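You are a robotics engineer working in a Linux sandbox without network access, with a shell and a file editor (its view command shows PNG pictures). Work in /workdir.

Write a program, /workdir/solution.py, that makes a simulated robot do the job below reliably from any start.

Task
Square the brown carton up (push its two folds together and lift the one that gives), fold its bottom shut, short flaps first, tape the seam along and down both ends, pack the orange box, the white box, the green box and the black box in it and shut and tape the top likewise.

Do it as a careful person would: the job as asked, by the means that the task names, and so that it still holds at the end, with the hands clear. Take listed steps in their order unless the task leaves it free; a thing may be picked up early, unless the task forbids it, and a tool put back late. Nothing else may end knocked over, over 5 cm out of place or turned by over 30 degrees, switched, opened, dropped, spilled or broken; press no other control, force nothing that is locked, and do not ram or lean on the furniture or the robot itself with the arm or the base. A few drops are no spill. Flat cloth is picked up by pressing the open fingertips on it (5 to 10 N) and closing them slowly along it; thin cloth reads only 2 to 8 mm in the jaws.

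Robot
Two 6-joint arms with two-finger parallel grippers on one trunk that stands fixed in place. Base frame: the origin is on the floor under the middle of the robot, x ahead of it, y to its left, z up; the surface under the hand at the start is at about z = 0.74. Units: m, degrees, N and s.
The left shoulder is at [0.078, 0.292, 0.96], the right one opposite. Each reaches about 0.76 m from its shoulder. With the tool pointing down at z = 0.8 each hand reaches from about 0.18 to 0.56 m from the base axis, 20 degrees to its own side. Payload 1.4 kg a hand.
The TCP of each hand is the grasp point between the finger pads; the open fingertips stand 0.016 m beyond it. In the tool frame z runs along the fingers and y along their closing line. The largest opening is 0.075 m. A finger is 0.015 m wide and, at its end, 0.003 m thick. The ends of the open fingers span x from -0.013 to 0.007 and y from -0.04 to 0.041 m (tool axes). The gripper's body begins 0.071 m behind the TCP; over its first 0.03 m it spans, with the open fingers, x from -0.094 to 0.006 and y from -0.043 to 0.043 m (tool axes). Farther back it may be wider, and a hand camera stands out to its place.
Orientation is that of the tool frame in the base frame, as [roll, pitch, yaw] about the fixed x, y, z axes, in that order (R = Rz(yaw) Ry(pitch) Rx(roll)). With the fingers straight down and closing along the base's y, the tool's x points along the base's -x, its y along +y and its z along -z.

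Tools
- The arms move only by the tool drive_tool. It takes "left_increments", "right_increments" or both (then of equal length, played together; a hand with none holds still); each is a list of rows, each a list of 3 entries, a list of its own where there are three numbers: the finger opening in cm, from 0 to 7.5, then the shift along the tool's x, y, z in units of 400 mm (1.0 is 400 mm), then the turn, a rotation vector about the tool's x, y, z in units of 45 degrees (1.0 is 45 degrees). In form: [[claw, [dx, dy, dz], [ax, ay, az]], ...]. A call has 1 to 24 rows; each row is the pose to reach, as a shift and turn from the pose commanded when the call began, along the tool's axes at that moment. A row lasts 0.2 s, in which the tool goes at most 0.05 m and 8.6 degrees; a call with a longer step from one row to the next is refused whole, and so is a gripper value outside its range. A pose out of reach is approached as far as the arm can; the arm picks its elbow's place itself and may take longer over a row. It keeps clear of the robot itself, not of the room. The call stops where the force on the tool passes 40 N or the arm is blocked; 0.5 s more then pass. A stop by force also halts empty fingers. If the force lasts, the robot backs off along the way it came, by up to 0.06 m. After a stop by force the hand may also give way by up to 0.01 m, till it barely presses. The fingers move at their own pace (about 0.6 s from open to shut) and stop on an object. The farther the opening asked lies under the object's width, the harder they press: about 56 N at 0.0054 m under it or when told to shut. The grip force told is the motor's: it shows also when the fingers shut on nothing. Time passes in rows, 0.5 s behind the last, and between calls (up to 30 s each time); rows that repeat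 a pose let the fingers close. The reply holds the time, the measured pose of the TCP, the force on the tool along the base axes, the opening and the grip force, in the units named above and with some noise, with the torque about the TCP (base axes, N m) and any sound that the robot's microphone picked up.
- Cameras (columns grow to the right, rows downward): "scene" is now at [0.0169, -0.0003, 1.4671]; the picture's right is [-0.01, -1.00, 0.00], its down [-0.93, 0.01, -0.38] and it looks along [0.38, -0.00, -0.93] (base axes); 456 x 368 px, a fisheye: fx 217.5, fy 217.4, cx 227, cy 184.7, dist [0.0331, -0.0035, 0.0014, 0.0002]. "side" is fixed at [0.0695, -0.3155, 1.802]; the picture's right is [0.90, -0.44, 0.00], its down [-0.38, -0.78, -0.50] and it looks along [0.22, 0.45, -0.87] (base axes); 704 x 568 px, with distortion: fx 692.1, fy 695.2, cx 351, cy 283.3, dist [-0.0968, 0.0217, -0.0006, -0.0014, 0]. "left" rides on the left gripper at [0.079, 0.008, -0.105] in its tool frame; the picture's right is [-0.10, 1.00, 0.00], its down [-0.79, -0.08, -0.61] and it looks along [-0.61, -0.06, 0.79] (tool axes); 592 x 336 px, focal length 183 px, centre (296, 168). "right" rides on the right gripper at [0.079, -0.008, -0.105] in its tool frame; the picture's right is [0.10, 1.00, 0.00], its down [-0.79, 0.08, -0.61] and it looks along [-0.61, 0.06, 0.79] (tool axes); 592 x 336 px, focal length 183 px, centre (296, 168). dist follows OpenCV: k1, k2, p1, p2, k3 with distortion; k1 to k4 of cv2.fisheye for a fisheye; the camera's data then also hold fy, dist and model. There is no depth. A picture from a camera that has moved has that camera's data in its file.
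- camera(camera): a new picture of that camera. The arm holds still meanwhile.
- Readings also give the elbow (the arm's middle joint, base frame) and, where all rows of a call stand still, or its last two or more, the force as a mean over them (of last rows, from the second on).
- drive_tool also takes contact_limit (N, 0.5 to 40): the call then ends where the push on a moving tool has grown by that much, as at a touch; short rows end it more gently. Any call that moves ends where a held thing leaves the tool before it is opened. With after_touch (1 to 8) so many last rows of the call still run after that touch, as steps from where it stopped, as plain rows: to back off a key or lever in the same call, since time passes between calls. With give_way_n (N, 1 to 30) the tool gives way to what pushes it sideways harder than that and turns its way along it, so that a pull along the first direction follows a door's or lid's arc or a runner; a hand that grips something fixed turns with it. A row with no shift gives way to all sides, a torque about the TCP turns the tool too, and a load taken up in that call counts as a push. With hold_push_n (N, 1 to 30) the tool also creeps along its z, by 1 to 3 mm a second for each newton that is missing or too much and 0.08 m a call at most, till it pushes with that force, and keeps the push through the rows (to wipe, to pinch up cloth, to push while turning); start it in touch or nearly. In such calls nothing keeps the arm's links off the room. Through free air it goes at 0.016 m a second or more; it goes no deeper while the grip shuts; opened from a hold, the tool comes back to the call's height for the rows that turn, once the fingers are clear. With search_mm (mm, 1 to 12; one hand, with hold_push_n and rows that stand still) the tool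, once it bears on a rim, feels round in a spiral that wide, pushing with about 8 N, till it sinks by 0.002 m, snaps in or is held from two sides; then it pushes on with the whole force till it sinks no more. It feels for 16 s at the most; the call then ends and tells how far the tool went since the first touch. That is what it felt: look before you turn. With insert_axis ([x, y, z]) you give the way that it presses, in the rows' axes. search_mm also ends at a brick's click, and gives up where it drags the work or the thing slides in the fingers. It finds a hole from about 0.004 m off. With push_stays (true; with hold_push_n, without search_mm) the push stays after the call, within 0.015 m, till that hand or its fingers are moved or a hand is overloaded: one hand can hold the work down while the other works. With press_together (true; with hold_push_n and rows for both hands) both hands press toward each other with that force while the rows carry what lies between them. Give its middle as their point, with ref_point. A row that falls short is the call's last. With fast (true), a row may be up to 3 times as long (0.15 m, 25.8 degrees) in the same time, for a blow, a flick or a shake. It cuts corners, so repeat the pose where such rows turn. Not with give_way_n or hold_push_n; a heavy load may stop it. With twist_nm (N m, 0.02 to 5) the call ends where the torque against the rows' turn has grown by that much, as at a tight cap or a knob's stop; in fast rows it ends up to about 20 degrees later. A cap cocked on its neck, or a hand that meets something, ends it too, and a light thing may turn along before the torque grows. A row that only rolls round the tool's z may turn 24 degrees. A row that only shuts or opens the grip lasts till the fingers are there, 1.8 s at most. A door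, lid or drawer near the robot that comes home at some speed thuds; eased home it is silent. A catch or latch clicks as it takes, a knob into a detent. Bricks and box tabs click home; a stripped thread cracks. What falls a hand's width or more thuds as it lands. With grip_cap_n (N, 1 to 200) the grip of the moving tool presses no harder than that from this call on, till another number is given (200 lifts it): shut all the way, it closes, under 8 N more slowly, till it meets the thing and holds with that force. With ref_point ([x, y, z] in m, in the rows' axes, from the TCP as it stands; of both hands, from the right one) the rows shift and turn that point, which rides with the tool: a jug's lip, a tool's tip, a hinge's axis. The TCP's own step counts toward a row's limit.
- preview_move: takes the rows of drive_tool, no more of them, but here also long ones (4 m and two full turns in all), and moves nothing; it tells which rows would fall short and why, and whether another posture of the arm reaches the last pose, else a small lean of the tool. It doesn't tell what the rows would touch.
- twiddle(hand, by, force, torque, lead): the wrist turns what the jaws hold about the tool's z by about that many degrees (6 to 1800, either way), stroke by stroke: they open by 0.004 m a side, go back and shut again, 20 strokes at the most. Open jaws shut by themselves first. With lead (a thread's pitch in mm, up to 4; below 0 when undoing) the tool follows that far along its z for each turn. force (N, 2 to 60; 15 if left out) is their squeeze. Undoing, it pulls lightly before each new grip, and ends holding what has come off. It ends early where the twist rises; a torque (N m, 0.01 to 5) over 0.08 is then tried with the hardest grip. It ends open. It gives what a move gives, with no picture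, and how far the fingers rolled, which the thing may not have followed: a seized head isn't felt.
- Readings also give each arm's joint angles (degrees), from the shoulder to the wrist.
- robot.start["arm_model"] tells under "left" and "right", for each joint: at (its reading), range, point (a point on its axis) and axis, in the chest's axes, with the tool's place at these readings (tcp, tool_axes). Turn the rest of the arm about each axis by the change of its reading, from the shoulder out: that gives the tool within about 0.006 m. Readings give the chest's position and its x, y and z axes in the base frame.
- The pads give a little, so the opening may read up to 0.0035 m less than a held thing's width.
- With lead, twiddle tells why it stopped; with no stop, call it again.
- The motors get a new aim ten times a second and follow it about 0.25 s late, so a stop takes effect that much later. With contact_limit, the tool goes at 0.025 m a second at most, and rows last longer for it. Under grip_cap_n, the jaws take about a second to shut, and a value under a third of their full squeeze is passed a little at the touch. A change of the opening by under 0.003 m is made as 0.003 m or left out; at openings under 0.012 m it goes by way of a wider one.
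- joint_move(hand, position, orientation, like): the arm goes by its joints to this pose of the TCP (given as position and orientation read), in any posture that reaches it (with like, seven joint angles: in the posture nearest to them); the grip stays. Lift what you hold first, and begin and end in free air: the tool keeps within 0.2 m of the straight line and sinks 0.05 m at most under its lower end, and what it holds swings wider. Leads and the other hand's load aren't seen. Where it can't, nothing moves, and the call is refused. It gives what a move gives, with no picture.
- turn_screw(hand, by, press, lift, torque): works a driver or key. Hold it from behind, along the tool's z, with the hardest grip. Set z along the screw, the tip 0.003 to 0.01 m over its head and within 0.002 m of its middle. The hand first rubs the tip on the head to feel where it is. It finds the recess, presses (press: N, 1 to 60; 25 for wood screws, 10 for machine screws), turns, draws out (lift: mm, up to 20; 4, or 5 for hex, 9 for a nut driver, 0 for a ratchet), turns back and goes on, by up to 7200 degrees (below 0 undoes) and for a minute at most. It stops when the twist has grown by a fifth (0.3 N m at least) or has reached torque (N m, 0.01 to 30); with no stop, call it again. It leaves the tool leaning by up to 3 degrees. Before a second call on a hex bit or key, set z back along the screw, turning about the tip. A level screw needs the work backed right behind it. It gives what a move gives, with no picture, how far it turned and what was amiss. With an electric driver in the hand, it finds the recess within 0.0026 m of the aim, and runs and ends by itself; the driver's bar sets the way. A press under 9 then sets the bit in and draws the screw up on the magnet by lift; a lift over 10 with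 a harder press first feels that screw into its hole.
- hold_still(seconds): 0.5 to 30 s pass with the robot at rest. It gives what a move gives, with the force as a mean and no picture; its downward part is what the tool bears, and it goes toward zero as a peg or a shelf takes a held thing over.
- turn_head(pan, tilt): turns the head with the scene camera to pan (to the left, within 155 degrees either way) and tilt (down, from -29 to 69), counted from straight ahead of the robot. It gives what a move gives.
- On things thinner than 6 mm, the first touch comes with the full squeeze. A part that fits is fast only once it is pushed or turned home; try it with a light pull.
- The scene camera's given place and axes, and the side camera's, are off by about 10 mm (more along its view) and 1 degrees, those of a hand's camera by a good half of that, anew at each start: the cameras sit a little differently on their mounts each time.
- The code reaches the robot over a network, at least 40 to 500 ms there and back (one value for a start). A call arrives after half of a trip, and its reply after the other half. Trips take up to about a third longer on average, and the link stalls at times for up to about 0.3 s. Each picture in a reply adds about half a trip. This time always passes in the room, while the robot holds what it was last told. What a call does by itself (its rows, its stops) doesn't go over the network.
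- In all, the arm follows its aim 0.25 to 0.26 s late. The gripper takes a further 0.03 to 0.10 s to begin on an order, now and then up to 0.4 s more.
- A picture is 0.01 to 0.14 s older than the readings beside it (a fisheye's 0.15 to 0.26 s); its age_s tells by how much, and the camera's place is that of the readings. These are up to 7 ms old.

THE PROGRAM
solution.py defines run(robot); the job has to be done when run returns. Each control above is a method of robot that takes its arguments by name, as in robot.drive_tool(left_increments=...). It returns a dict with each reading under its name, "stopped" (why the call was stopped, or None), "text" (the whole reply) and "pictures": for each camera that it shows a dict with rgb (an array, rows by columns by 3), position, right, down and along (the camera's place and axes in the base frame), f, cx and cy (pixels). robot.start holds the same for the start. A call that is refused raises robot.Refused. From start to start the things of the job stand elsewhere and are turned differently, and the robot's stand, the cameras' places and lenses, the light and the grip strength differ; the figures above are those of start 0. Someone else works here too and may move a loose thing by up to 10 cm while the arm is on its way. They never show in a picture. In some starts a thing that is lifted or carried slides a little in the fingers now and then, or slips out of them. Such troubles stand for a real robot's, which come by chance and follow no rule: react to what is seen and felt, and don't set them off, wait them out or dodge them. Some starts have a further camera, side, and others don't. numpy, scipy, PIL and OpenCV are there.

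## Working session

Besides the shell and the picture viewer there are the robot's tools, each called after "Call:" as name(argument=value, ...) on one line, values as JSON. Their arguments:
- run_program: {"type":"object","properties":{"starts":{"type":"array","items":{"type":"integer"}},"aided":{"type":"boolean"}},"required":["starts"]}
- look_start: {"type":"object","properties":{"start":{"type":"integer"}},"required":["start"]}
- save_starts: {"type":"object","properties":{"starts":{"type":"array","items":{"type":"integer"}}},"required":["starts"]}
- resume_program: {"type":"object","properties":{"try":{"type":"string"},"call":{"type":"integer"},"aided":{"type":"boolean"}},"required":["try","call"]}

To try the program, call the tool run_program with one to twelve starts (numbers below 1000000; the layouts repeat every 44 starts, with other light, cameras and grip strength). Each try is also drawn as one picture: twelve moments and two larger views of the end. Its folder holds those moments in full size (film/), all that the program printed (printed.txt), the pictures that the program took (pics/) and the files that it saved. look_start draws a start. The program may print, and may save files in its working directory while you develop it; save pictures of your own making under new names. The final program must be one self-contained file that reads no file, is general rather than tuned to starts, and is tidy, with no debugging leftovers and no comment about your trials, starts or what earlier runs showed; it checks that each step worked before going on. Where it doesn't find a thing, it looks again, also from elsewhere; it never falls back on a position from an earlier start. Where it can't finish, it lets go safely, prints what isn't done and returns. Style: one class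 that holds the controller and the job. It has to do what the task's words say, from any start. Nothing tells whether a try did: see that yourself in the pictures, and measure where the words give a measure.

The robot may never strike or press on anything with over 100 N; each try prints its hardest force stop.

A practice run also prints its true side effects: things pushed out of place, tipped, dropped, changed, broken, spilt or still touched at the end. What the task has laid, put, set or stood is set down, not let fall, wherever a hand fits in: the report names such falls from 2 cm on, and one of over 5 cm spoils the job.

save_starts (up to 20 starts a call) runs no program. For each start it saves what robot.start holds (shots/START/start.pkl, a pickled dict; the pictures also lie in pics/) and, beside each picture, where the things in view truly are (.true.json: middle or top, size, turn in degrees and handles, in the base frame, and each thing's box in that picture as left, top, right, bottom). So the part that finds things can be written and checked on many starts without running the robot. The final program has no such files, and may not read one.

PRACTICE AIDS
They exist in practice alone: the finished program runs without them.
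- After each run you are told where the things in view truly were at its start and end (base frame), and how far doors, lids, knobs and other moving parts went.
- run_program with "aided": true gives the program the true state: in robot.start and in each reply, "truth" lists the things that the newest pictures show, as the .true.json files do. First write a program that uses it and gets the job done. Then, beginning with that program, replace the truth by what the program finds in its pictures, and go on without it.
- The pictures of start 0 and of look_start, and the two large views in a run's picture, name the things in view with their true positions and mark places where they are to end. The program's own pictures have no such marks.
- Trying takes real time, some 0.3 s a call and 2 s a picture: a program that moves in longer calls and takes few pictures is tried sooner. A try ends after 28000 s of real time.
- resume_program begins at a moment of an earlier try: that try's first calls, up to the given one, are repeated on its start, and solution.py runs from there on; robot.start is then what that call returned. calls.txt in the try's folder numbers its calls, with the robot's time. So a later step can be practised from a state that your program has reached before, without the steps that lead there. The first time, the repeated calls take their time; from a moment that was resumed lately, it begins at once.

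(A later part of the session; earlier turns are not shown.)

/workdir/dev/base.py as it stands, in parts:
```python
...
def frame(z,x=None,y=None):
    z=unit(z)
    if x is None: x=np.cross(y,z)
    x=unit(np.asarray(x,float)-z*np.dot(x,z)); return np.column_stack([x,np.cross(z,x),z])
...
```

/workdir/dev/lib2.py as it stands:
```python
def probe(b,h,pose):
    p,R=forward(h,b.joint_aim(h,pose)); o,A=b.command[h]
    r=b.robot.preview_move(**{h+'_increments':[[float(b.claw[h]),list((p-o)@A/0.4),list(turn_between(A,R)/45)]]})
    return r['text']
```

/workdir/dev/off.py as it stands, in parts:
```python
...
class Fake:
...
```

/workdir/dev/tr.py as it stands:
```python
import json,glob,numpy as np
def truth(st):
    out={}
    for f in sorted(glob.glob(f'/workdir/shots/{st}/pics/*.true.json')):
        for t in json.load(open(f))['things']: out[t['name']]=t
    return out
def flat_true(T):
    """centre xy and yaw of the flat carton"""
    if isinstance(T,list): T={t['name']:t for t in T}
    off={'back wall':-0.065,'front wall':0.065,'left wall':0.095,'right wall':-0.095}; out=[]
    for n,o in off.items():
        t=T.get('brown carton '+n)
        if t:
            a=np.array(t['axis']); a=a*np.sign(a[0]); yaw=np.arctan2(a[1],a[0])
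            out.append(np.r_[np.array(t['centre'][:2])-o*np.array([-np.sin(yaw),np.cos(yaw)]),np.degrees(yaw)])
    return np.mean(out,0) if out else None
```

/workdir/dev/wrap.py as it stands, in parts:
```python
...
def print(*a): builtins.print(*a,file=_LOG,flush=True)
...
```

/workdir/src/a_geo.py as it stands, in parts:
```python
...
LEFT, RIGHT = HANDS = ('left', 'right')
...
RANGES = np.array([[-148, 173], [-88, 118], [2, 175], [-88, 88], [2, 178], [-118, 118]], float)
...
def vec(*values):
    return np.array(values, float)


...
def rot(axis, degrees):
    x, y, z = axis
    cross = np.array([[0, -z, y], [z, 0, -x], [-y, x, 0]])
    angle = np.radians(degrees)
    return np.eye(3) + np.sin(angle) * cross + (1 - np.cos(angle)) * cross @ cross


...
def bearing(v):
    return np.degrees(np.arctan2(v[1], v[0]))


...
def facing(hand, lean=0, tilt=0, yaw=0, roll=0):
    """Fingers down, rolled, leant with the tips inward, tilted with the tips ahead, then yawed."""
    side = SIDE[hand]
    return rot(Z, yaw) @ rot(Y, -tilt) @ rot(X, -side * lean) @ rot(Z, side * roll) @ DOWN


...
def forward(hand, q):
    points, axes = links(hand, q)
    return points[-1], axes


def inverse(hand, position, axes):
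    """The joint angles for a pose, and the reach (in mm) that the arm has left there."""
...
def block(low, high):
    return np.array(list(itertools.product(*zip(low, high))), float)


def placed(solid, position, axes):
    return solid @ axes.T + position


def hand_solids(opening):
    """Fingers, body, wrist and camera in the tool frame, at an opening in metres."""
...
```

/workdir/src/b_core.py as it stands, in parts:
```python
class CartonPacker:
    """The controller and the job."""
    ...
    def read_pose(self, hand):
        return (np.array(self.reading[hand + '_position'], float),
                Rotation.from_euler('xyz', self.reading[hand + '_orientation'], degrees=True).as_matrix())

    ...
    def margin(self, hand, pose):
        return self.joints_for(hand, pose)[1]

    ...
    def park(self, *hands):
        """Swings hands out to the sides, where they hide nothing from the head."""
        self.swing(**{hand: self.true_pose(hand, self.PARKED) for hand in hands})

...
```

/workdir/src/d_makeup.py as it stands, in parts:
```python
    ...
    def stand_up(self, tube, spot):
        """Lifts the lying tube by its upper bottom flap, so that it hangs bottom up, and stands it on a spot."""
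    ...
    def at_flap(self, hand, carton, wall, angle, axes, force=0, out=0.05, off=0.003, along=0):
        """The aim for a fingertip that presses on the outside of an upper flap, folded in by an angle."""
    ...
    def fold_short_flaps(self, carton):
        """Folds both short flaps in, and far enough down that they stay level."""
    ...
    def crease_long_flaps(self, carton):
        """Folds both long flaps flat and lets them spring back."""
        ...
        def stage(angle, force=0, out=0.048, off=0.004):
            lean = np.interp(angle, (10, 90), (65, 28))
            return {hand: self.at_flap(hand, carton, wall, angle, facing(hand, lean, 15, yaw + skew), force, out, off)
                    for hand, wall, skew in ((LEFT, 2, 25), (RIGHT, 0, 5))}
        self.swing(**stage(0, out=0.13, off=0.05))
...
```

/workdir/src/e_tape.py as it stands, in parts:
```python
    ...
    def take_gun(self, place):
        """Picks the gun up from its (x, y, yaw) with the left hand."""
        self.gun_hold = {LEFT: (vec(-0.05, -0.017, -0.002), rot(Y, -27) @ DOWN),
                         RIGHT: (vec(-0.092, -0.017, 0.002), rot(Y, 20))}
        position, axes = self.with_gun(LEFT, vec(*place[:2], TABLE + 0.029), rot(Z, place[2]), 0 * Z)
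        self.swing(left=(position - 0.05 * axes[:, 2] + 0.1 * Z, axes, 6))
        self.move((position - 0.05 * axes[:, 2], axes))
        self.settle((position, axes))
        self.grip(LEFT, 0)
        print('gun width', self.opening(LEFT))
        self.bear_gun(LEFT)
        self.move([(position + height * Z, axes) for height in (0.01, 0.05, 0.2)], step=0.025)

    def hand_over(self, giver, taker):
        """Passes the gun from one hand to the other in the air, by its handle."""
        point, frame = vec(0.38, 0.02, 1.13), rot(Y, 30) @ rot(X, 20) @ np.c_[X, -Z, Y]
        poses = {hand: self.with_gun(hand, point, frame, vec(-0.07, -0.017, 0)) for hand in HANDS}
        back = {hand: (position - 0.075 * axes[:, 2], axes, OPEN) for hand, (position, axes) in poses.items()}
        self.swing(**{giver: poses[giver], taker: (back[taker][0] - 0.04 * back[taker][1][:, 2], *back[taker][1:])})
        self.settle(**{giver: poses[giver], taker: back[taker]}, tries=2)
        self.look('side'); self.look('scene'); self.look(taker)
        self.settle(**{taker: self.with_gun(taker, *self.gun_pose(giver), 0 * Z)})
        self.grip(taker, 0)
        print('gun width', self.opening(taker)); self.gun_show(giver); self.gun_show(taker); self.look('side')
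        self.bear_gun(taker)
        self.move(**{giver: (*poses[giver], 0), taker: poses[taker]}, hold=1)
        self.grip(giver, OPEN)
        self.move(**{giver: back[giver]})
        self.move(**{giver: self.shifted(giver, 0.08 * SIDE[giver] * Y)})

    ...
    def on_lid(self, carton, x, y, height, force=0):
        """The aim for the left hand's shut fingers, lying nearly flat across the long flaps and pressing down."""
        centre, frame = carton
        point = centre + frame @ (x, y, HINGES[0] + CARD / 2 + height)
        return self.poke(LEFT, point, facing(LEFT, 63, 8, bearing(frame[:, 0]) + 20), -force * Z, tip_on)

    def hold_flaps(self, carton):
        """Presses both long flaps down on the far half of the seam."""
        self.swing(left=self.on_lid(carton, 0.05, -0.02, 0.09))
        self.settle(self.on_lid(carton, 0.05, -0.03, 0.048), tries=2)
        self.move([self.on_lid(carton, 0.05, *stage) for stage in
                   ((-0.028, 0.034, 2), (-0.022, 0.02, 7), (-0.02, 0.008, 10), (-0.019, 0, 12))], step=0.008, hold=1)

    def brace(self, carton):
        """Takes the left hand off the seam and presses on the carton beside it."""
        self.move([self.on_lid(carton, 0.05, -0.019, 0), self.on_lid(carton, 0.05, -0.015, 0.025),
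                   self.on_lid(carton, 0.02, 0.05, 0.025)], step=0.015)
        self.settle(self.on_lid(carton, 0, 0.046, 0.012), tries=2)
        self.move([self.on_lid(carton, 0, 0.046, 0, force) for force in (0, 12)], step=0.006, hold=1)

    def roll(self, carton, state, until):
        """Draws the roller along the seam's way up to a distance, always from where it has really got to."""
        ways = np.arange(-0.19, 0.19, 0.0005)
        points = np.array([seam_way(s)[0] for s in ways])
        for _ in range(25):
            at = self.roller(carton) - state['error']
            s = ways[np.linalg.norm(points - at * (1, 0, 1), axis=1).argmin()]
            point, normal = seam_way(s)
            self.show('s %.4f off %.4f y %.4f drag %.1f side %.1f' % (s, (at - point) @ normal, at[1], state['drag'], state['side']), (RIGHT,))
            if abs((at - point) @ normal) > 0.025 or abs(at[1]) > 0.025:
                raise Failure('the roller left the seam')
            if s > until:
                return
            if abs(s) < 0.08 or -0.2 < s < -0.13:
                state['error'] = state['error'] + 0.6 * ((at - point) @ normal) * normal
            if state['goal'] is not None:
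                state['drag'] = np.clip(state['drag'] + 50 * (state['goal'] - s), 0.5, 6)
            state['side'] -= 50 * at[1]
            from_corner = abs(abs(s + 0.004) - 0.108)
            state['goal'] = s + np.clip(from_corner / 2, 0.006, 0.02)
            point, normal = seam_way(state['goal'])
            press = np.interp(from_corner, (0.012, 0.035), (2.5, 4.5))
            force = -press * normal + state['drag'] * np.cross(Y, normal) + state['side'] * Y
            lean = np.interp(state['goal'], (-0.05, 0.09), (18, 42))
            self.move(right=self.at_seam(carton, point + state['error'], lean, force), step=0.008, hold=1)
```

```bash
cd /workdir
python3 - <<'E'
p='src/e_tape.py'; s=open(p).read()
s=s.replace("(vec(-0.092, -0.017, 0.002), rot(Y, 20))","(vec(-0.092, -0.017, 0.002), np.eye(3))")
s=s.replace("vec(0.38, 0.02, 1.13), rot(Y, 30) @ rot(X, 20) @ np.c_[X, -Z, Y]","vec(0.38, 0.03, 1.15), rot(Z, -12) @ rot(Y, 40) @ np.c_[X, -Z, Y]")
s=s.replace("facing(LEFT, 63, 8, bearing(frame[:, 0]) + 20)","facing(LEFT, 59, 0, bearing(frame[:, 0]) + 13, -18)")
s=s.replace("self.on_lid(carton, 0.05, -0.02, 0.09)","self.on_lid(carton, 0.04, -0.02, 0.1)").replace("self.on_lid(carton, 0.05, -0.03, 0.048)","self.on_lid(carton, 0.04, -0.027, 0.048)")
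s=s.replace("""[self.on_lid(carton, 0.05, *stage) for stage in
                   ((-0.028, 0.034, 2), (-0.022, 0.02, 7), (-0.02, 0.008, 10), (-0.019, 0, 12))]""","""[self.on_lid(carton, 0.04, -0.025, *stage) for stage in ((0.034, 2), (0.02, 7), (0.008, 10), (0, 12))]""")
s=s.replace("self.on_lid(carton, 0.05, -0.019, 0), self.on_lid(carton, 0.05, -0.015, 0.025)","self.on_lid(carton, 0.04, -0.024, 0), self.on_lid(carton, 0.04, -0.015, 0.025)")
s=s.replace("(18, 42))","(15, 42))")
open(p,'w').write(s)
p='src/d_makeup.py'; s=open(p).read()
s=s.replace("facing(hand, lean, 15, yaw + skew), force, out, off)\n                    for hand, wall, skew in ((LEFT, 2, 25), (RIGHT, 0, 5))}","facing(hand, lean, 15, yaw + skew), force, out, off)\n                    for hand, wall, skew in ((LEFT, 2, 10), (RIGHT, 0, 0))}")
open(p,'w').write(s)
E
cat > dev/mock.py <<'E'
exec(open('/workdir/dev/off.py').read())
def mocked(st=26):
    b=CartonPacker(Fake(st)); b.low=[]
    def play(rows,**k):
        for h in rows:
            m=min(min(*(q-RANGES[:,0]),*(RANGES[:,1]-q),inverse(h,*forward(h,q))[1]) for q,c in rows[h]); b.low.append((round(m,1),h,rows[h][-1][0].round()))
            p,R=forward(h,rows[h][-1][0]); b.command[h]=(p,R)
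            b.reading=dict(b.reading); b.reading[h+'_position']=p; b.reading[h+'_orientation']=Rotation.from_matrix(R).as_euler('xyz',degrees=True)
    b.play=play; b.show=b.gun_show=b.look=b.wait=lambda *a:None; b.park(*HANDS)
    def rep(t): print(t,[min((x for x in b.low if x[1]==h),key=lambda x:x[0],default=None) for h in HANDS]); b.low.clear()
    b.rep=rep; return b
E
python3 - <<'E' | sed 's/np.float64//g' | grep -v -e '^0.07' -e lowered -e width
exec(open('/workdir/dev/mock.py').read())
for c in ((.37,0),(.41,-.05),(.41,.04),(.37,-.05)):
    b=mocked(); b.stand_up(vec(.37,.07,0,90),vec(*c,-26)); b.rep('stand')
    C=(vec(*c,.851),rot(Z,-26)); b.fold_short_flaps(C); b.rep('short'); b.crease_long_flaps(C); b.rep('long')
    b.take_gun(vec(.41,.33,10)); b.hand_over(LEFT,RIGHT); b.rep('gun'); b.hold_flaps(C); b.brace(C); b.rep('hold')
E
```

```text
stand [((10.8), 'left', array([-65., -10., 105.,  70.,  90.,  -0.])), ((16.1), 'right', array([-65., -10., 105.,  70.,  90.,   0.]))]
short [((-1.3), 'left', array([ 70., -44., 161.,   0., 128., 119.])), ((6.0), 'right', array([ 28.,  50.,  52.,  82.,  60., -42.]))]
long [((8.0), 'left', array([  5.,  34.,  68.,  80.,  22., -27.])), ((11.2), 'right', array([ 10., -28., 141.,  10.,  48.,  50.]))]
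gun [((7.6), 'left', array([-8., 13., 82., 80., 17., 42.])), ((27.6), 'right', array([ 18., -28., 132., -14.,  30., -50.]))]
hold [((8.7), 'left', array([26., 37., 66., 57., 33.,  6.])), None]
stand [((10.8), 'left', array([-65., -10., 105.,  70.,  90.,  -0.])), ((16.1), 'right', array([-65., -10., 105.,  70.,  90.,   0.]))]
short [((1.8), 'left', array([ 55.,  18.,  98.,  45., 115., 111.])), ((6.2), 'right', array([ 18.,  43.,  54.,  80.,  57., -53.]))]
long [((6.4), 'left', array([ 11.,  48.,  44.,  82.,  24., -12.])), ((13.0), 'right', array([ -3., -17., 132.,  17.,  38.,  38.]))]
gun [((7.6), 'left', array([-8., 13., 82., 80., 17., 42.])), ((27.6), 'right', array([ 18., -28., 132., -14.,  30., -50.]))]
hold [((8.5), 'left', array([29., 53., 38., 62., 34., 11.])), None]
stand [((10.8), 'left', array([-65., -10., 105.,  70.,  90.,  -0.])), ((16.1), 'right', array([-65., -10., 105.,  70.,  90.,   0.]))]
short [((10.6), 'left', array([ 52., -14., 113.,  61., 114., 107.])), ((6.2), 'right', array([ 28.,  55.,  36.,  81.,  57., -41.]))]
long [((7.0), 'left', array([  2.,  49.,  62.,  81.,  24., -34.])), ((13.0), 'right', array([ 18., -16., 134.,   2.,  54.,  55.]))]
gun [((7.6), 'left', array([-8., 13., 82., 80., 17., 42.])), ((27.6), 'right', array([ 18., -28., 132., -14.,  30., -50.]))]
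hold [((7.8), 'left', array([19., 48., 46., 76., 32., -6.])), None]
stand [((10.8), 'left', array([-65., -10., 105.,  70.,  90.,  -0.])), ((16.1), 'right', array([-65., -10., 105.,  70.,  90.,   0.]))]
short [((-5.7), 'left', array([ 73., -28., 154.,  -7., 128., 124.])), ((6.5), 'right', array([ 19.,  39.,  61.,  82.,  58., -51.]))]
long [((7.3), 'left', array([12., 36., 65., 73., 24., -9.])), ((9.5), 'right', array([ -4., -27., 138.,  21.,  37.,  38.]))]
gun [((7.6), 'left', array([-8., 13., 82., 80., 17., 42.])), ((27.6), 'right', array([ 18., -28., 132., -14.,  30., -50.]))]
hold [((8.9), 'left', array([31., 41., 59., 52., 36., 15.])), None]
```

```bash
cd /workdir; cat > /tmp/b.py <<'E'
exec(open('/workdir/dev/mock.py').read())
b=mocked()
def dist(P,lo,hi):
    d=np.maximum(lo-P,P-hi); return np.where(d.max(-1)>0,np.linalg.norm(np.maximum(0,d),axis=-1),d.max(-1)).min()
def dense(s): return np.concatenate([(s[:,None]*t+s[None]*(1-t)).reshape(-1,3) for t in np.linspace(0,.5,8)])
S=hand_solids(0); rod=np.linspace((-0.01,0,-0.105),(0.079,0,-0.105),30)
P=np.concatenate([dense(S[0]),dense(S[1]),dense(block((-0.094,-0.043,-0.087),(0.006,0.043,-0.071))),dense(block((0.063,-0.02,-0.124),(0.095,0.02,-0.092))),rod+(0,0,0.005)])
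for hand,wall in ((RIGHT,1),(LEFT,3)):
  res=[]
  for lean in (-10,-5,0):
   for tilt in (5,10,15,20):
    for roll in ((0,15,30,-15) if hand==RIGHT else (-15,-30,-45)):
     for along in (-0.03,-0.02,-0.01,0):
      cl=[];ms=[]
      for c in ((.37,0),(.41,-.05),(.41,.04),(.37,-.05)):
        C=(vec(*c,.851),rot(Z,-26)); aim=b.at_flap(hand,C,wall,160,facing(hand,lean,tilt,64,roll),0,along=along)
        L=(placed(P,*aim[:2])-C[0])@C[1]; ms.append(b.margin(hand,aim))
        cl.append([dist(L,vec(-.1,-.069,-.1),vec(.1,-.065,.1115)),dist(L,vec(-.1,.065,-.1),vec(.1,.069,.1115)),dist(L*(1 if wall==1 else -1,1,1),vec(.095,-.07,-.1),vec(.1,.07,.044))])
      cl=np.min(cl,0)
      if min(ms)>5: res.append((round(min(cl[:2]),4),lean,tilt,roll,along,round(min(ms)),cl.round(3)))
  res.sort(key=lambda r:-r[0]); print(hand,*res[:7],sep='\n')
E
python3 /tmp/b.py | sed 's/np.float64//g'
```

```text
right
((-0.0005), -5, 10, 0, -0.02, 24, array([-0.001,  0.005, -0.   ]))
((-0.0005), 0, 10, 0, -0.02, 15, array([-0.001,  0.005, -0.002]))
((-0.0006), -10, 5, 0, -0.03, 22, array([-0.001,  0.009,  0.004]))
((-0.0006), -10, 15, 0, -0.02, 39, array([-0.001,  0.012,  0.004]))
((-0.0007), -10, 10, -15, -0.03, 33, array([-0.001,  0.012,  0.006]))
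((-0.0007), -10, 20, -15, 0, 46, array([-0.001,  0.001,  0.006]))
((-0.0007), -5, 5, 0, -0.03, 15, array([-0.001,  0.009, -0.   ]))
left
((-0.0007), -5, 15, -15, -0.02, 7, array([-0.001,  0.011,  0.002]))
((-0.0007), 0, 15, -15, -0.02, 13, array([-0.001,  0.011, -0.001]))
((-0.0008), -10, 10, -15, -0.03, 7, array([-0.001,  0.009,  0.003]))
((-0.0008), 0, 15, -45, 0, 13, array([ 0.004, -0.001,  0.001]))
((-0.0008), 0, 20, -15, 0, 12, array([-0.001,  0.001, -0.001]))
((-0.0009), -5, 10, -15, -0.03, 10, array([-0.001,  0.012,  0.002]))
((-0.0009), 0, 10, -30, -0.01, 18, array([-0.001, -0.001, -0.   ]))
```

```bash
cd /workdir && ls && wc -l src/*.py dev/*.py
```

```text
__pycache__
dev
pics
runs
shots
solution.py
src
start0
v
  351 src/a_geo.py
  223 src/b_core.py
   81 src/c_calib.py
  159 src/d_makeup.py
  105 src/e_tape.py
    3 src/z_end.py
  115 dev/base.py
   27 dev/cam.py
   23 dev/col.py
   27 dev/dry.py
   27 dev/fith.py
   25 dev/fith2.py
   14 dev/fitk.py
   46 dev/kin.py
   22 dev/lay.py
   29 dev/lib0.py
   18 dev/lib1.py
    4 dev/lib2.py
   11 dev/mock.py
   18 dev/mont.py
   41 dev/off.py
   16 dev/tr.py
   63 dev/wrap.py
 1448 total
```

```bash
cd /workdir && cat src/a_geo.py
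```

```text
"""Makes up a flat carton, tapes its bottom, packs four boxes and shuts and tapes its top.

Lengths are in metres and angles in degrees. A pose is a pair (position, rotation matrix) in the
base frame. A solid is the array of corners of a convex body.
"""
import itertools

import cv2
import numpy as np
from scipy.ndimage import gaussian_filter1d
from scipy.spatial.transform import Rotation

LEFT, RIGHT = HANDS = ('left', 'right')
SIDE = {LEFT: 1, RIGHT: -1}
X, Y, Z = np.eye(3)
DOWN = np.diag([-1.0, 1.0, -1.0])
TABLE = 0.74

# The arms: joint ranges, link lengths, and how far each joint yields (degrees per N m).
RANGES = np.array([[-148, 173], [-88, 118], [2, 175], [-88, 88], [2, 178], [-118, 118]], float)
SHOULDER, UPPER_ARM, WRIST = 0.02, 0.264, 0.0741
FOREARM = np.array([-0.06, 0, 0.245])
TOOL = np.array([0.044, 0, 0.1663])
YIELD = np.array([0.17, 0.17, 0.17, 5.05, 5.05, 5.05])
FLEX = 0.00025
TIP = np.array([-0.002, 0, 0.016])
OPEN = 7.5

# The carton's inside, the half heights of its walls, its flaps and its card; the boxes.
LENGTH, WIDTH, FLAP, CARD = 0.19, 0.13, 0.065, 0.004
HALF_FLAT = (LENGTH + WIDTH) / 2
HINGES = (0.0465, 0.042, 0.0465, 0.042)
BOX = np.array([0.072, 0.048, 0.034])

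# The tape gun's frame has x from the handle to the nose and z up as it lies; it is drawn along toward -y.
ROLLER, ROLLER_RADIUS = np.array([0.1415, -0.0505, 0.003]), 0.012
GUN_MIDDLE, GUN_WEIGHT = np.array([0.03, 0, 0]), 4.5

# For each colour: the range of log(r/g), of log(g/b) and of the brightest channel, and the mix of
# channels that sets it off best from the bench.
COLOURS = {
    'brown': ((0.06, 0.36), (0.13, 0.55), (45, 255), (1, 0, -1)),
    'orange': ((0.38, 1.2), (0.25, 1.6), (80, 255), (1, 0, -1)),
    'green': ((-2.0, -0.25), (0.15, 1.0), (40, 255), (0, 1, -1)),
    'white': ((-0.1, 0.1), (-0.12, 0.12), (175, 255), (1, 0, 0)),
    'black': ((-0.2, 0.15), (-0.25, 0.15), (0, 105), (0, 0, -1)),
    'red': ((0.6, 3.0), (-0.3, 0.25), (70, 255), (1, -0.5, -0.5)),
}


class Failure(RuntimeError):
    """A step of the job that could not be done."""


class Stopped(Failure):
    """A move that the robot ended early."""


def vec(*values):
    return np.array(values, float)


def unit(v):
    return v / np.linalg.norm(v)


def rot(axis, degrees):
    x, y, z = axis
    cross = np.array([[0, -z, y], [z, 0, -x], [-y, x, 0]])
    angle = np.radians(degrees)
    return np.eye(3) + np.sin(angle) * cross + (1 - np.cos(angle)) * cross @ cross


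def turned(rotation_vector):
    return Rotation.from_rotvec(rotation_vector, degrees=True).as_matrix()


def turn_between(start, end):
    """The rotation vector from one orientation to another, in the axes of the first."""
    return Rotation.from_matrix(start.T @ end).as_rotvec(degrees=True)


def bearing(v):
    return np.degrees(np.arctan2(v[1], v[0]))


def wrap(angle, period):
    return (angle + period / 2) % period - period / 2


def facing(hand, lean=0, tilt=0, yaw=0, roll=0):
    """Fingers down, rolled, leant with the tips inward, tilted with the tips ahead, then yawed."""
    side = SIDE[hand]
    return rot(Z, yaw) @ rot(Y, -tilt) @ rot(X, -side * lean) @ rot(Z, side * roll) @ DOWN


def tip_at(point, axes):
    """The pose that has the fingertips at a point."""
    return point - axes @ TIP, axes


def tip_on(point, axes):
    """The same for shut fingers, but with their lowest corner at the point's height."""
    return tip_at(point + (0.0075 * abs(axes[2, 0]) + 0.003 * abs(axes[2, 1])) * Z, axes)


def arm_base(hand):
    return vec(0.06, 0.3 * SIDE[hand], 0.96)


def links(hand, q):
    """The shoulder, elbow, two wrist points and TCP at some joint angles, and the tool's axes."""
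    side = SIDE[hand]
    steps = ((rot(Z, -side * q[0]), SHOULDER * X), (rot(Y, q[1]), UPPER_ARM * Z), (rot(Y, q[2]), FOREARM),
             (rot(Y, q[3]), WRIST * Z), (rot(X, side * (90 - q[4])) @ rot(Z, -side * q[5]), TOOL))
    points, axes = [arm_base(hand)], np.eye(3)
    for joint, link in steps:
        axes = axes @ joint
        points.append(points[-1] + axes @ link)
    return points[1:], axes


def forward(hand, q):
    points, axes = links(hand, q)
    return points[-1], axes


def inverse(hand, position, axes):
    """The joint angles for a pose, and the reach (in mm) that the arm has left there."""
    side = SIDE[hand]
    wrist = position - axes @ TOOL - arm_base(hand)
    heading = bearing(wrist)
    local = rot(Z, -heading) @ axes
    pitch = (np.arctan2(local[0, 2], local[2, 2]) + 0.4 * np.pi) % (2 * np.pi) - 0.4 * np.pi
    out = np.hypot(*wrist[:2]) - SHOULDER - WRIST * np.sin(pitch)
    up = wrist[2] - WRIST * np.cos(pitch)
    forearm, span = np.linalg.norm(FOREARM), np.hypot(out, up)
    bend = np.arccos(np.clip((span ** 2 - UPPER_ARM ** 2 - forearm ** 2) / (2 * UPPER_ARM * forearm), -1, 1))
    shoulder = np.arctan2(out, up) - np.arctan2(forearm * np.sin(bend), UPPER_ARM + forearm * np.cos(bend))
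    elbow = bend + np.arctan2(-FOREARM[0], FOREARM[2])
    q = np.degrees([0, shoulder, elbow, pitch - shoulder - elbow,
                    np.pi / 2 + side * np.arcsin(np.clip(local[1, 2], -1, 1)),
                    -side * np.arctan2(local[1, 0], local[1, 1])])
    q[0] = -side * heading
    return q, (UPPER_ARM + forearm - span) * 1000


def arm_with_errors(hand, q, errors):
    """The tool's pose on an arm whose joints' zeros (six errors), place (three) and plumb (two) are off."""
    position, axes = forward(hand, q + errors[:6])
    plumb = rot(X, errors[9]) @ rot(Y, errors[10])
    return arm_base(hand) + plumb @ (position - arm_base(hand)) + errors[6:9], plumb @ axes


def block(low, high):
    return np.array(list(itertools.product(*zip(low, high))), float)


def placed(solid, position, axes):
    return solid @ axes.T + position


def hand_solids(opening):
    """Fingers, body, wrist and camera in the tool frame, at an opening in metres."""
    finger = vec((0.006, 0, 0.016), (-0.009, 0, 0.016), (0.006, 0.003, 0.016), (-0.009, 0.003, 0.016),
                 (0.006, 0, -0.065), (0.006, 0.024, -0.055), (-0.094, 0, -0.047), (-0.094, 0, -0.065),
                 (-0.094, 0.012, -0.055), (-0.05, 0.036, -0.06), (-0.02, 0.036, -0.06)) + opening / 2 * Y
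    return [finger, finger * (1, -1, 1), block((-0.094, -0.05, -0.09), (0.006, 0.05, -0.064)),
            block((-0.078, -0.034, -0.2), (-0.01, 0.034, -0.09)), block((0.06, -0.025, -0.127), (0.098, 0.025, -0.089))]


def carton_solids(centre, axes, fold=90, upper=(0, 0, 0, 0), lower=(0, 0, 0, 0)):
    """The carton's four walls, each followed by its flaps toward +z and -z, folded in by the given angles.

    In the carton's frame x runs along the long walls and z along the tube. The walls face -y, +x, +y and -x.
    """
    across = rot(Z, fold) @ X
    corner = -(LENGTH * X + WIDTH * across) / 2
    solids = []
    for i, along in enumerate((X, across, -X, -across)):
        span, out = (LENGTH, WIDTH)[i % 2], np.cross(along, Z)
        wall = block((-CARD / 2, 0, -HINGES[i]), (span + CARD / 2, CARD, HINGES[i]))
        flap = block((CARD / 2, -CARD / 2, 0), (span - CARD / 2, CARD / 2, FLAP + i % 2 * CARD / 2))
        solids.append(placed(wall, corner, np.c_[along, out, Z]))
        for end, angle in ((1, upper[i]), (-1, lower[i])):
            flap_axes = rot(along, -end * angle) @ np.c_[along, out, end * Z]
            solids.append(placed(flap, corner + out * CARD / 2 + end * HINGES[i] * Z, flap_axes))
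        corner = corner + span * along
    return [placed(solid, centre, axes) for solid in solids]


def lying(x, y, yaw, fold=2):
    """The solids of the carton on its side, with its bottom toward the robot; flat unless a fold is given."""
    centre = vec(x, y, TABLE + CARD + WIDTH / 2 * np.sin(np.radians(fold)))
    return carton_solids(centre, rot(Z, yaw) @ np.c_[-Y, Z, -X], fold)


def on_flaps(x, y, yaw, fold=90, upper=(0, 0, 0, 0)):
    """The solids of the carton standing on its open flaps."""
    return carton_solids(vec(x, y, TABLE + HINGES[0] + FLAP), rot(Z, yaw), fold, upper)


def box_solid(centre, yaw):
    return placed(block(-BOX / 2, BOX / 2), centre, rot(Z, yaw))


def seam_way(s):
    """The roller's middle and the surface's normal at a distance along the tape from the middle of the seam."""
    half = LENGTH / 2 + CARD
    angle = np.clip((abs(s) - half) / ROLLER_RADIUS, 0, np.pi / 2)
    normal = vec(np.sign(s) * np.sin(angle), 0, np.cos(angle))
    down = max(abs(s) - half - ROLLER_RADIUS * np.pi / 2, 0)
    return vec(np.clip(s, -half, half), 0, HINGES[0] + CARD / 2 - down) + ROLLER_RADIUS * normal, normal


def project(view, points):
    """Where points of the base frame lie in a picture."""
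    local = (points - view['position']) @ view['axes']
    if view.get('model') == 'fisheye':
        radius = np.hypot(local[..., 0], local[..., 1]) + 1e-9
        angle = np.arctan2(radius, local[..., 2])
        scale = angle * np.polyval([*view['dist'][::-1], 1], angle ** 2) / radius
    else:
        scale = 1 / np.maximum(local[..., 2], 0.004)
    return local[..., :2] * scale[..., None] * (view['f'], view.get('fy', view['f'])) + (view['cx'], view['cy'])


def sample(image, pixels):
    pixels = pixels.astype(np.float32)
    return cv2.remap(image, pixels[..., 0], pixels[..., 1], cv2.INTER_LINEAR)


def is_colour(rgb, colour):
    logs = np.log(rgb + 3.0)
    values = (logs[..., 0] - logs[..., 1], logs[..., 1] - logs[..., 2], rgb.max(-1))
    return np.all([(low <= value) & (value <= high) for value, (low, high) in zip(values, COLOURS[colour])], axis=0)


def shadow(view, solids):
    """The mask of the pixels that solids cover."""
    mask = np.zeros(view['rgb'].shape[:2], np.uint8)
    for solid in solids:
        if ((solid - view['position']) @ view['axes'][:, 2]).max() > 0.01:
            hull = cv2.convexHull(np.rint(project(view, solid) * 16).astype(np.int32))
            cv2.fillConvexPoly(mask, hull, 255, shift=4)
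    return mask


def outline(view, solids, spacing=4):
    """Points on the unhidden silhouette of solids, as weights on their corners, and the outward normals."""
    corners = np.concatenate(solids)
    weights, tangents, first = [], [], 0
    for solid in solids:
        pixels = project(view, solid).astype(np.float32)
        hull = cv2.convexHull(pixels, returnPoints=False).ravel()
        for i, j in zip(hull, np.roll(hull, -1)):
            count = int(min(np.linalg.norm(pixels[j] - pixels[i]) / spacing, 40))
            for share in (np.arange(count) + 1) / (count + 1):
                weights.append(np.zeros(len(corners)))
                weights[-1][[first + i, first + j]] = 1 - share, share
                tangents.append(solid[j] - solid[i])
        first += len(solid)
    weights, tangents = np.reshape(weights, (-1, len(corners))), np.reshape(tangents, (-1, 3))
    pixels = project(view, weights @ corners)
    normals = (project(view, weights @ corners + 0.01 * tangents) - pixels)[:, ::-1] * (1, -1)
    normals /= np.linalg.norm(normals, axis=1, keepdims=True)
    if not len(pixels):
        return weights, normals
    probes = pixels[:, None] + normals[:, None] * vec(-3, 2, 4)[:, None]
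    keep = (sample(shadow(view, solids), probes)[:, 1:] < 128).all(1) & sample(view['clear'], probes).all(1)
    return weights[keep], normals[keep]


def find_edges(view, pixels, normals, colour, reach):
    """How far along each normal a region of some colour ends; NaN where it doesn't within reach."""
    steps = np.arange(-reach - 4, reach + 4.1, 0.5)
    probes = pixels[:, None] + normals[:, None] * steps[:, None]
    strips = sample(view['rgb'], probes)
    fall = -gaussian_filter1d(strips @ COLOURS[colour][3], 1.6, axis=1, order=1)
    inside = is_colour(strips, colour)
    clear = sample(view['clear'], probes) > 0
    ends = (np.roll(inside, 4, 1) | np.roll(inside, 7, 1)) & ~np.roll(inside, -7, 1) & np.roll(clear, -4, 1)
    peaks = (fall >= np.roll(fall, 1, 1)) & (fall >= np.roll(fall, -1, 1)) & (fall > 2.5) & (np.abs(steps) <= reach)
    score = fall * (ends & peaks) / (1 + (steps / reach) ** 2)
    rows, best = np.arange(len(pixels)), score.argmax(1)
    before, at, after = (fall[rows, best + k] for k in (-1, 0, 1))
    offsets = steps[best] + 0.25 * (after - before) / np.maximum(2 * at - before - after, 1e-6)
    return np.where(score[rows, best] > 0, offsets, np.nan)


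def fit_outline(build, start, spread, colour, reaches, extra=lambda x: ()):
    """Fits the parameters of build(x) -> (solids, views) so that the silhouettes lie on the pictures' edges.

    Spread is how far each parameter may be off its start; extra(x) gives further, weighted residuals.
    Returns the parameters and, for each view, its number of silhouette points and of those on an edge.
    """
    start, spread = np.asarray(start, float), np.asarray(spread, float)
    change = np.zeros(len(start))
    for reach in reaches:
        solids, views = build(start + change * spread)
        marks, counts = [], []
        for view in views:
            weights, normals = outline(view, solids)
            pixels = project(view, weights @ np.concatenate(solids))
            offsets = find_edges(view, pixels, normals, colour, reach) if len(pixels) else np.zeros(0)
            found = ~np.isnan(offsets)
            marks.append((weights[found], normals[found], (pixels + normals * offsets[:, None])[found]))
            counts.append((len(offsets), np.sum(np.abs(offsets[found]) < 1.2)))

        def misses(change):
            x = start + change * spread
            solids, views = build(x)
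            corners = np.concatenate(solids)
            return np.concatenate([np.sum((project(view, weights @ corners) - edges) * normals, axis=1)
                                   for view, (weights, normals, edges) in zip(views, marks)] + [extra(x)])

        miss = misses(change)
        slopes = np.array([(misses(change + 0.01 * e) - miss) / 0.01 for e in np.eye(len(start))]).T
        step, edge_count = np.zeros(len(start)), sum(len(mark[0]) for mark in marks)
        for tolerance in np.geomspace(reach, max(0.5, reach / 8), 5):
            trust = 0.5 / (1 + ((miss + slopes @ step) / tolerance) ** 2)
            trust[edge_count:] = 1
            step = -np.linalg.solve(slopes.T * trust @ slopes + np.eye(len(start)), slopes.T * trust @ miss + change)
        change += step
    return start + change * spread, np.array(counts)


def level_grid(x, y, height, half, cell):
    steps = np.arange(-half, half + 1) * cell
    return np.dstack([*np.meshgrid(x + steps, y + steps, indexing='ij'), np.full((len(steps),) * 2, height)])


def search(view, shape, colour, guess, reach, yaws, cell=0.003):
    """The (x, y, yaw) near a guess at which the solids shape(x, y, yaw) best cover a colour, and a score."""
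    corners = np.concatenate(shape(*guess[:2], 0))
    half, play = int(np.linalg.norm(np.ptp(corners, axis=0)) / 2 / cell) + 8, int(reach / cell)
    places = level_grid(*guess[:2], corners[:, 2].mean(), half + play, cell)
    pixels = project(view, places)
    votes = np.where(is_colour(sample(view['rgb'], pixels), colour), 1, -1) * (sample(view['clear'], pixels) > 0)
    found = []
    for yaw in yaws:
        inside = sample(shadow(view, shape(*guess[:2], yaw)), pixels[play:-play, play:-play]) // 128
        rim = cv2.dilate(inside, np.ones((7, 7))) - cv2.dilate(inside, np.ones((3, 3)))
        pattern = (inside - 0.7 * rim) / max(inside.sum(), 1)
        scores = cv2.matchTemplate(votes.astype(np.float32), pattern.astype(np.float32), cv2.TM_CCORR)
        row, column = np.unravel_index(scores.argmax(), scores.shape)
        found.append((scores.max(), *places[row + half, column + half, :2], yaw))
    score, *pose = max(found)
    return vec(*pose), score
```

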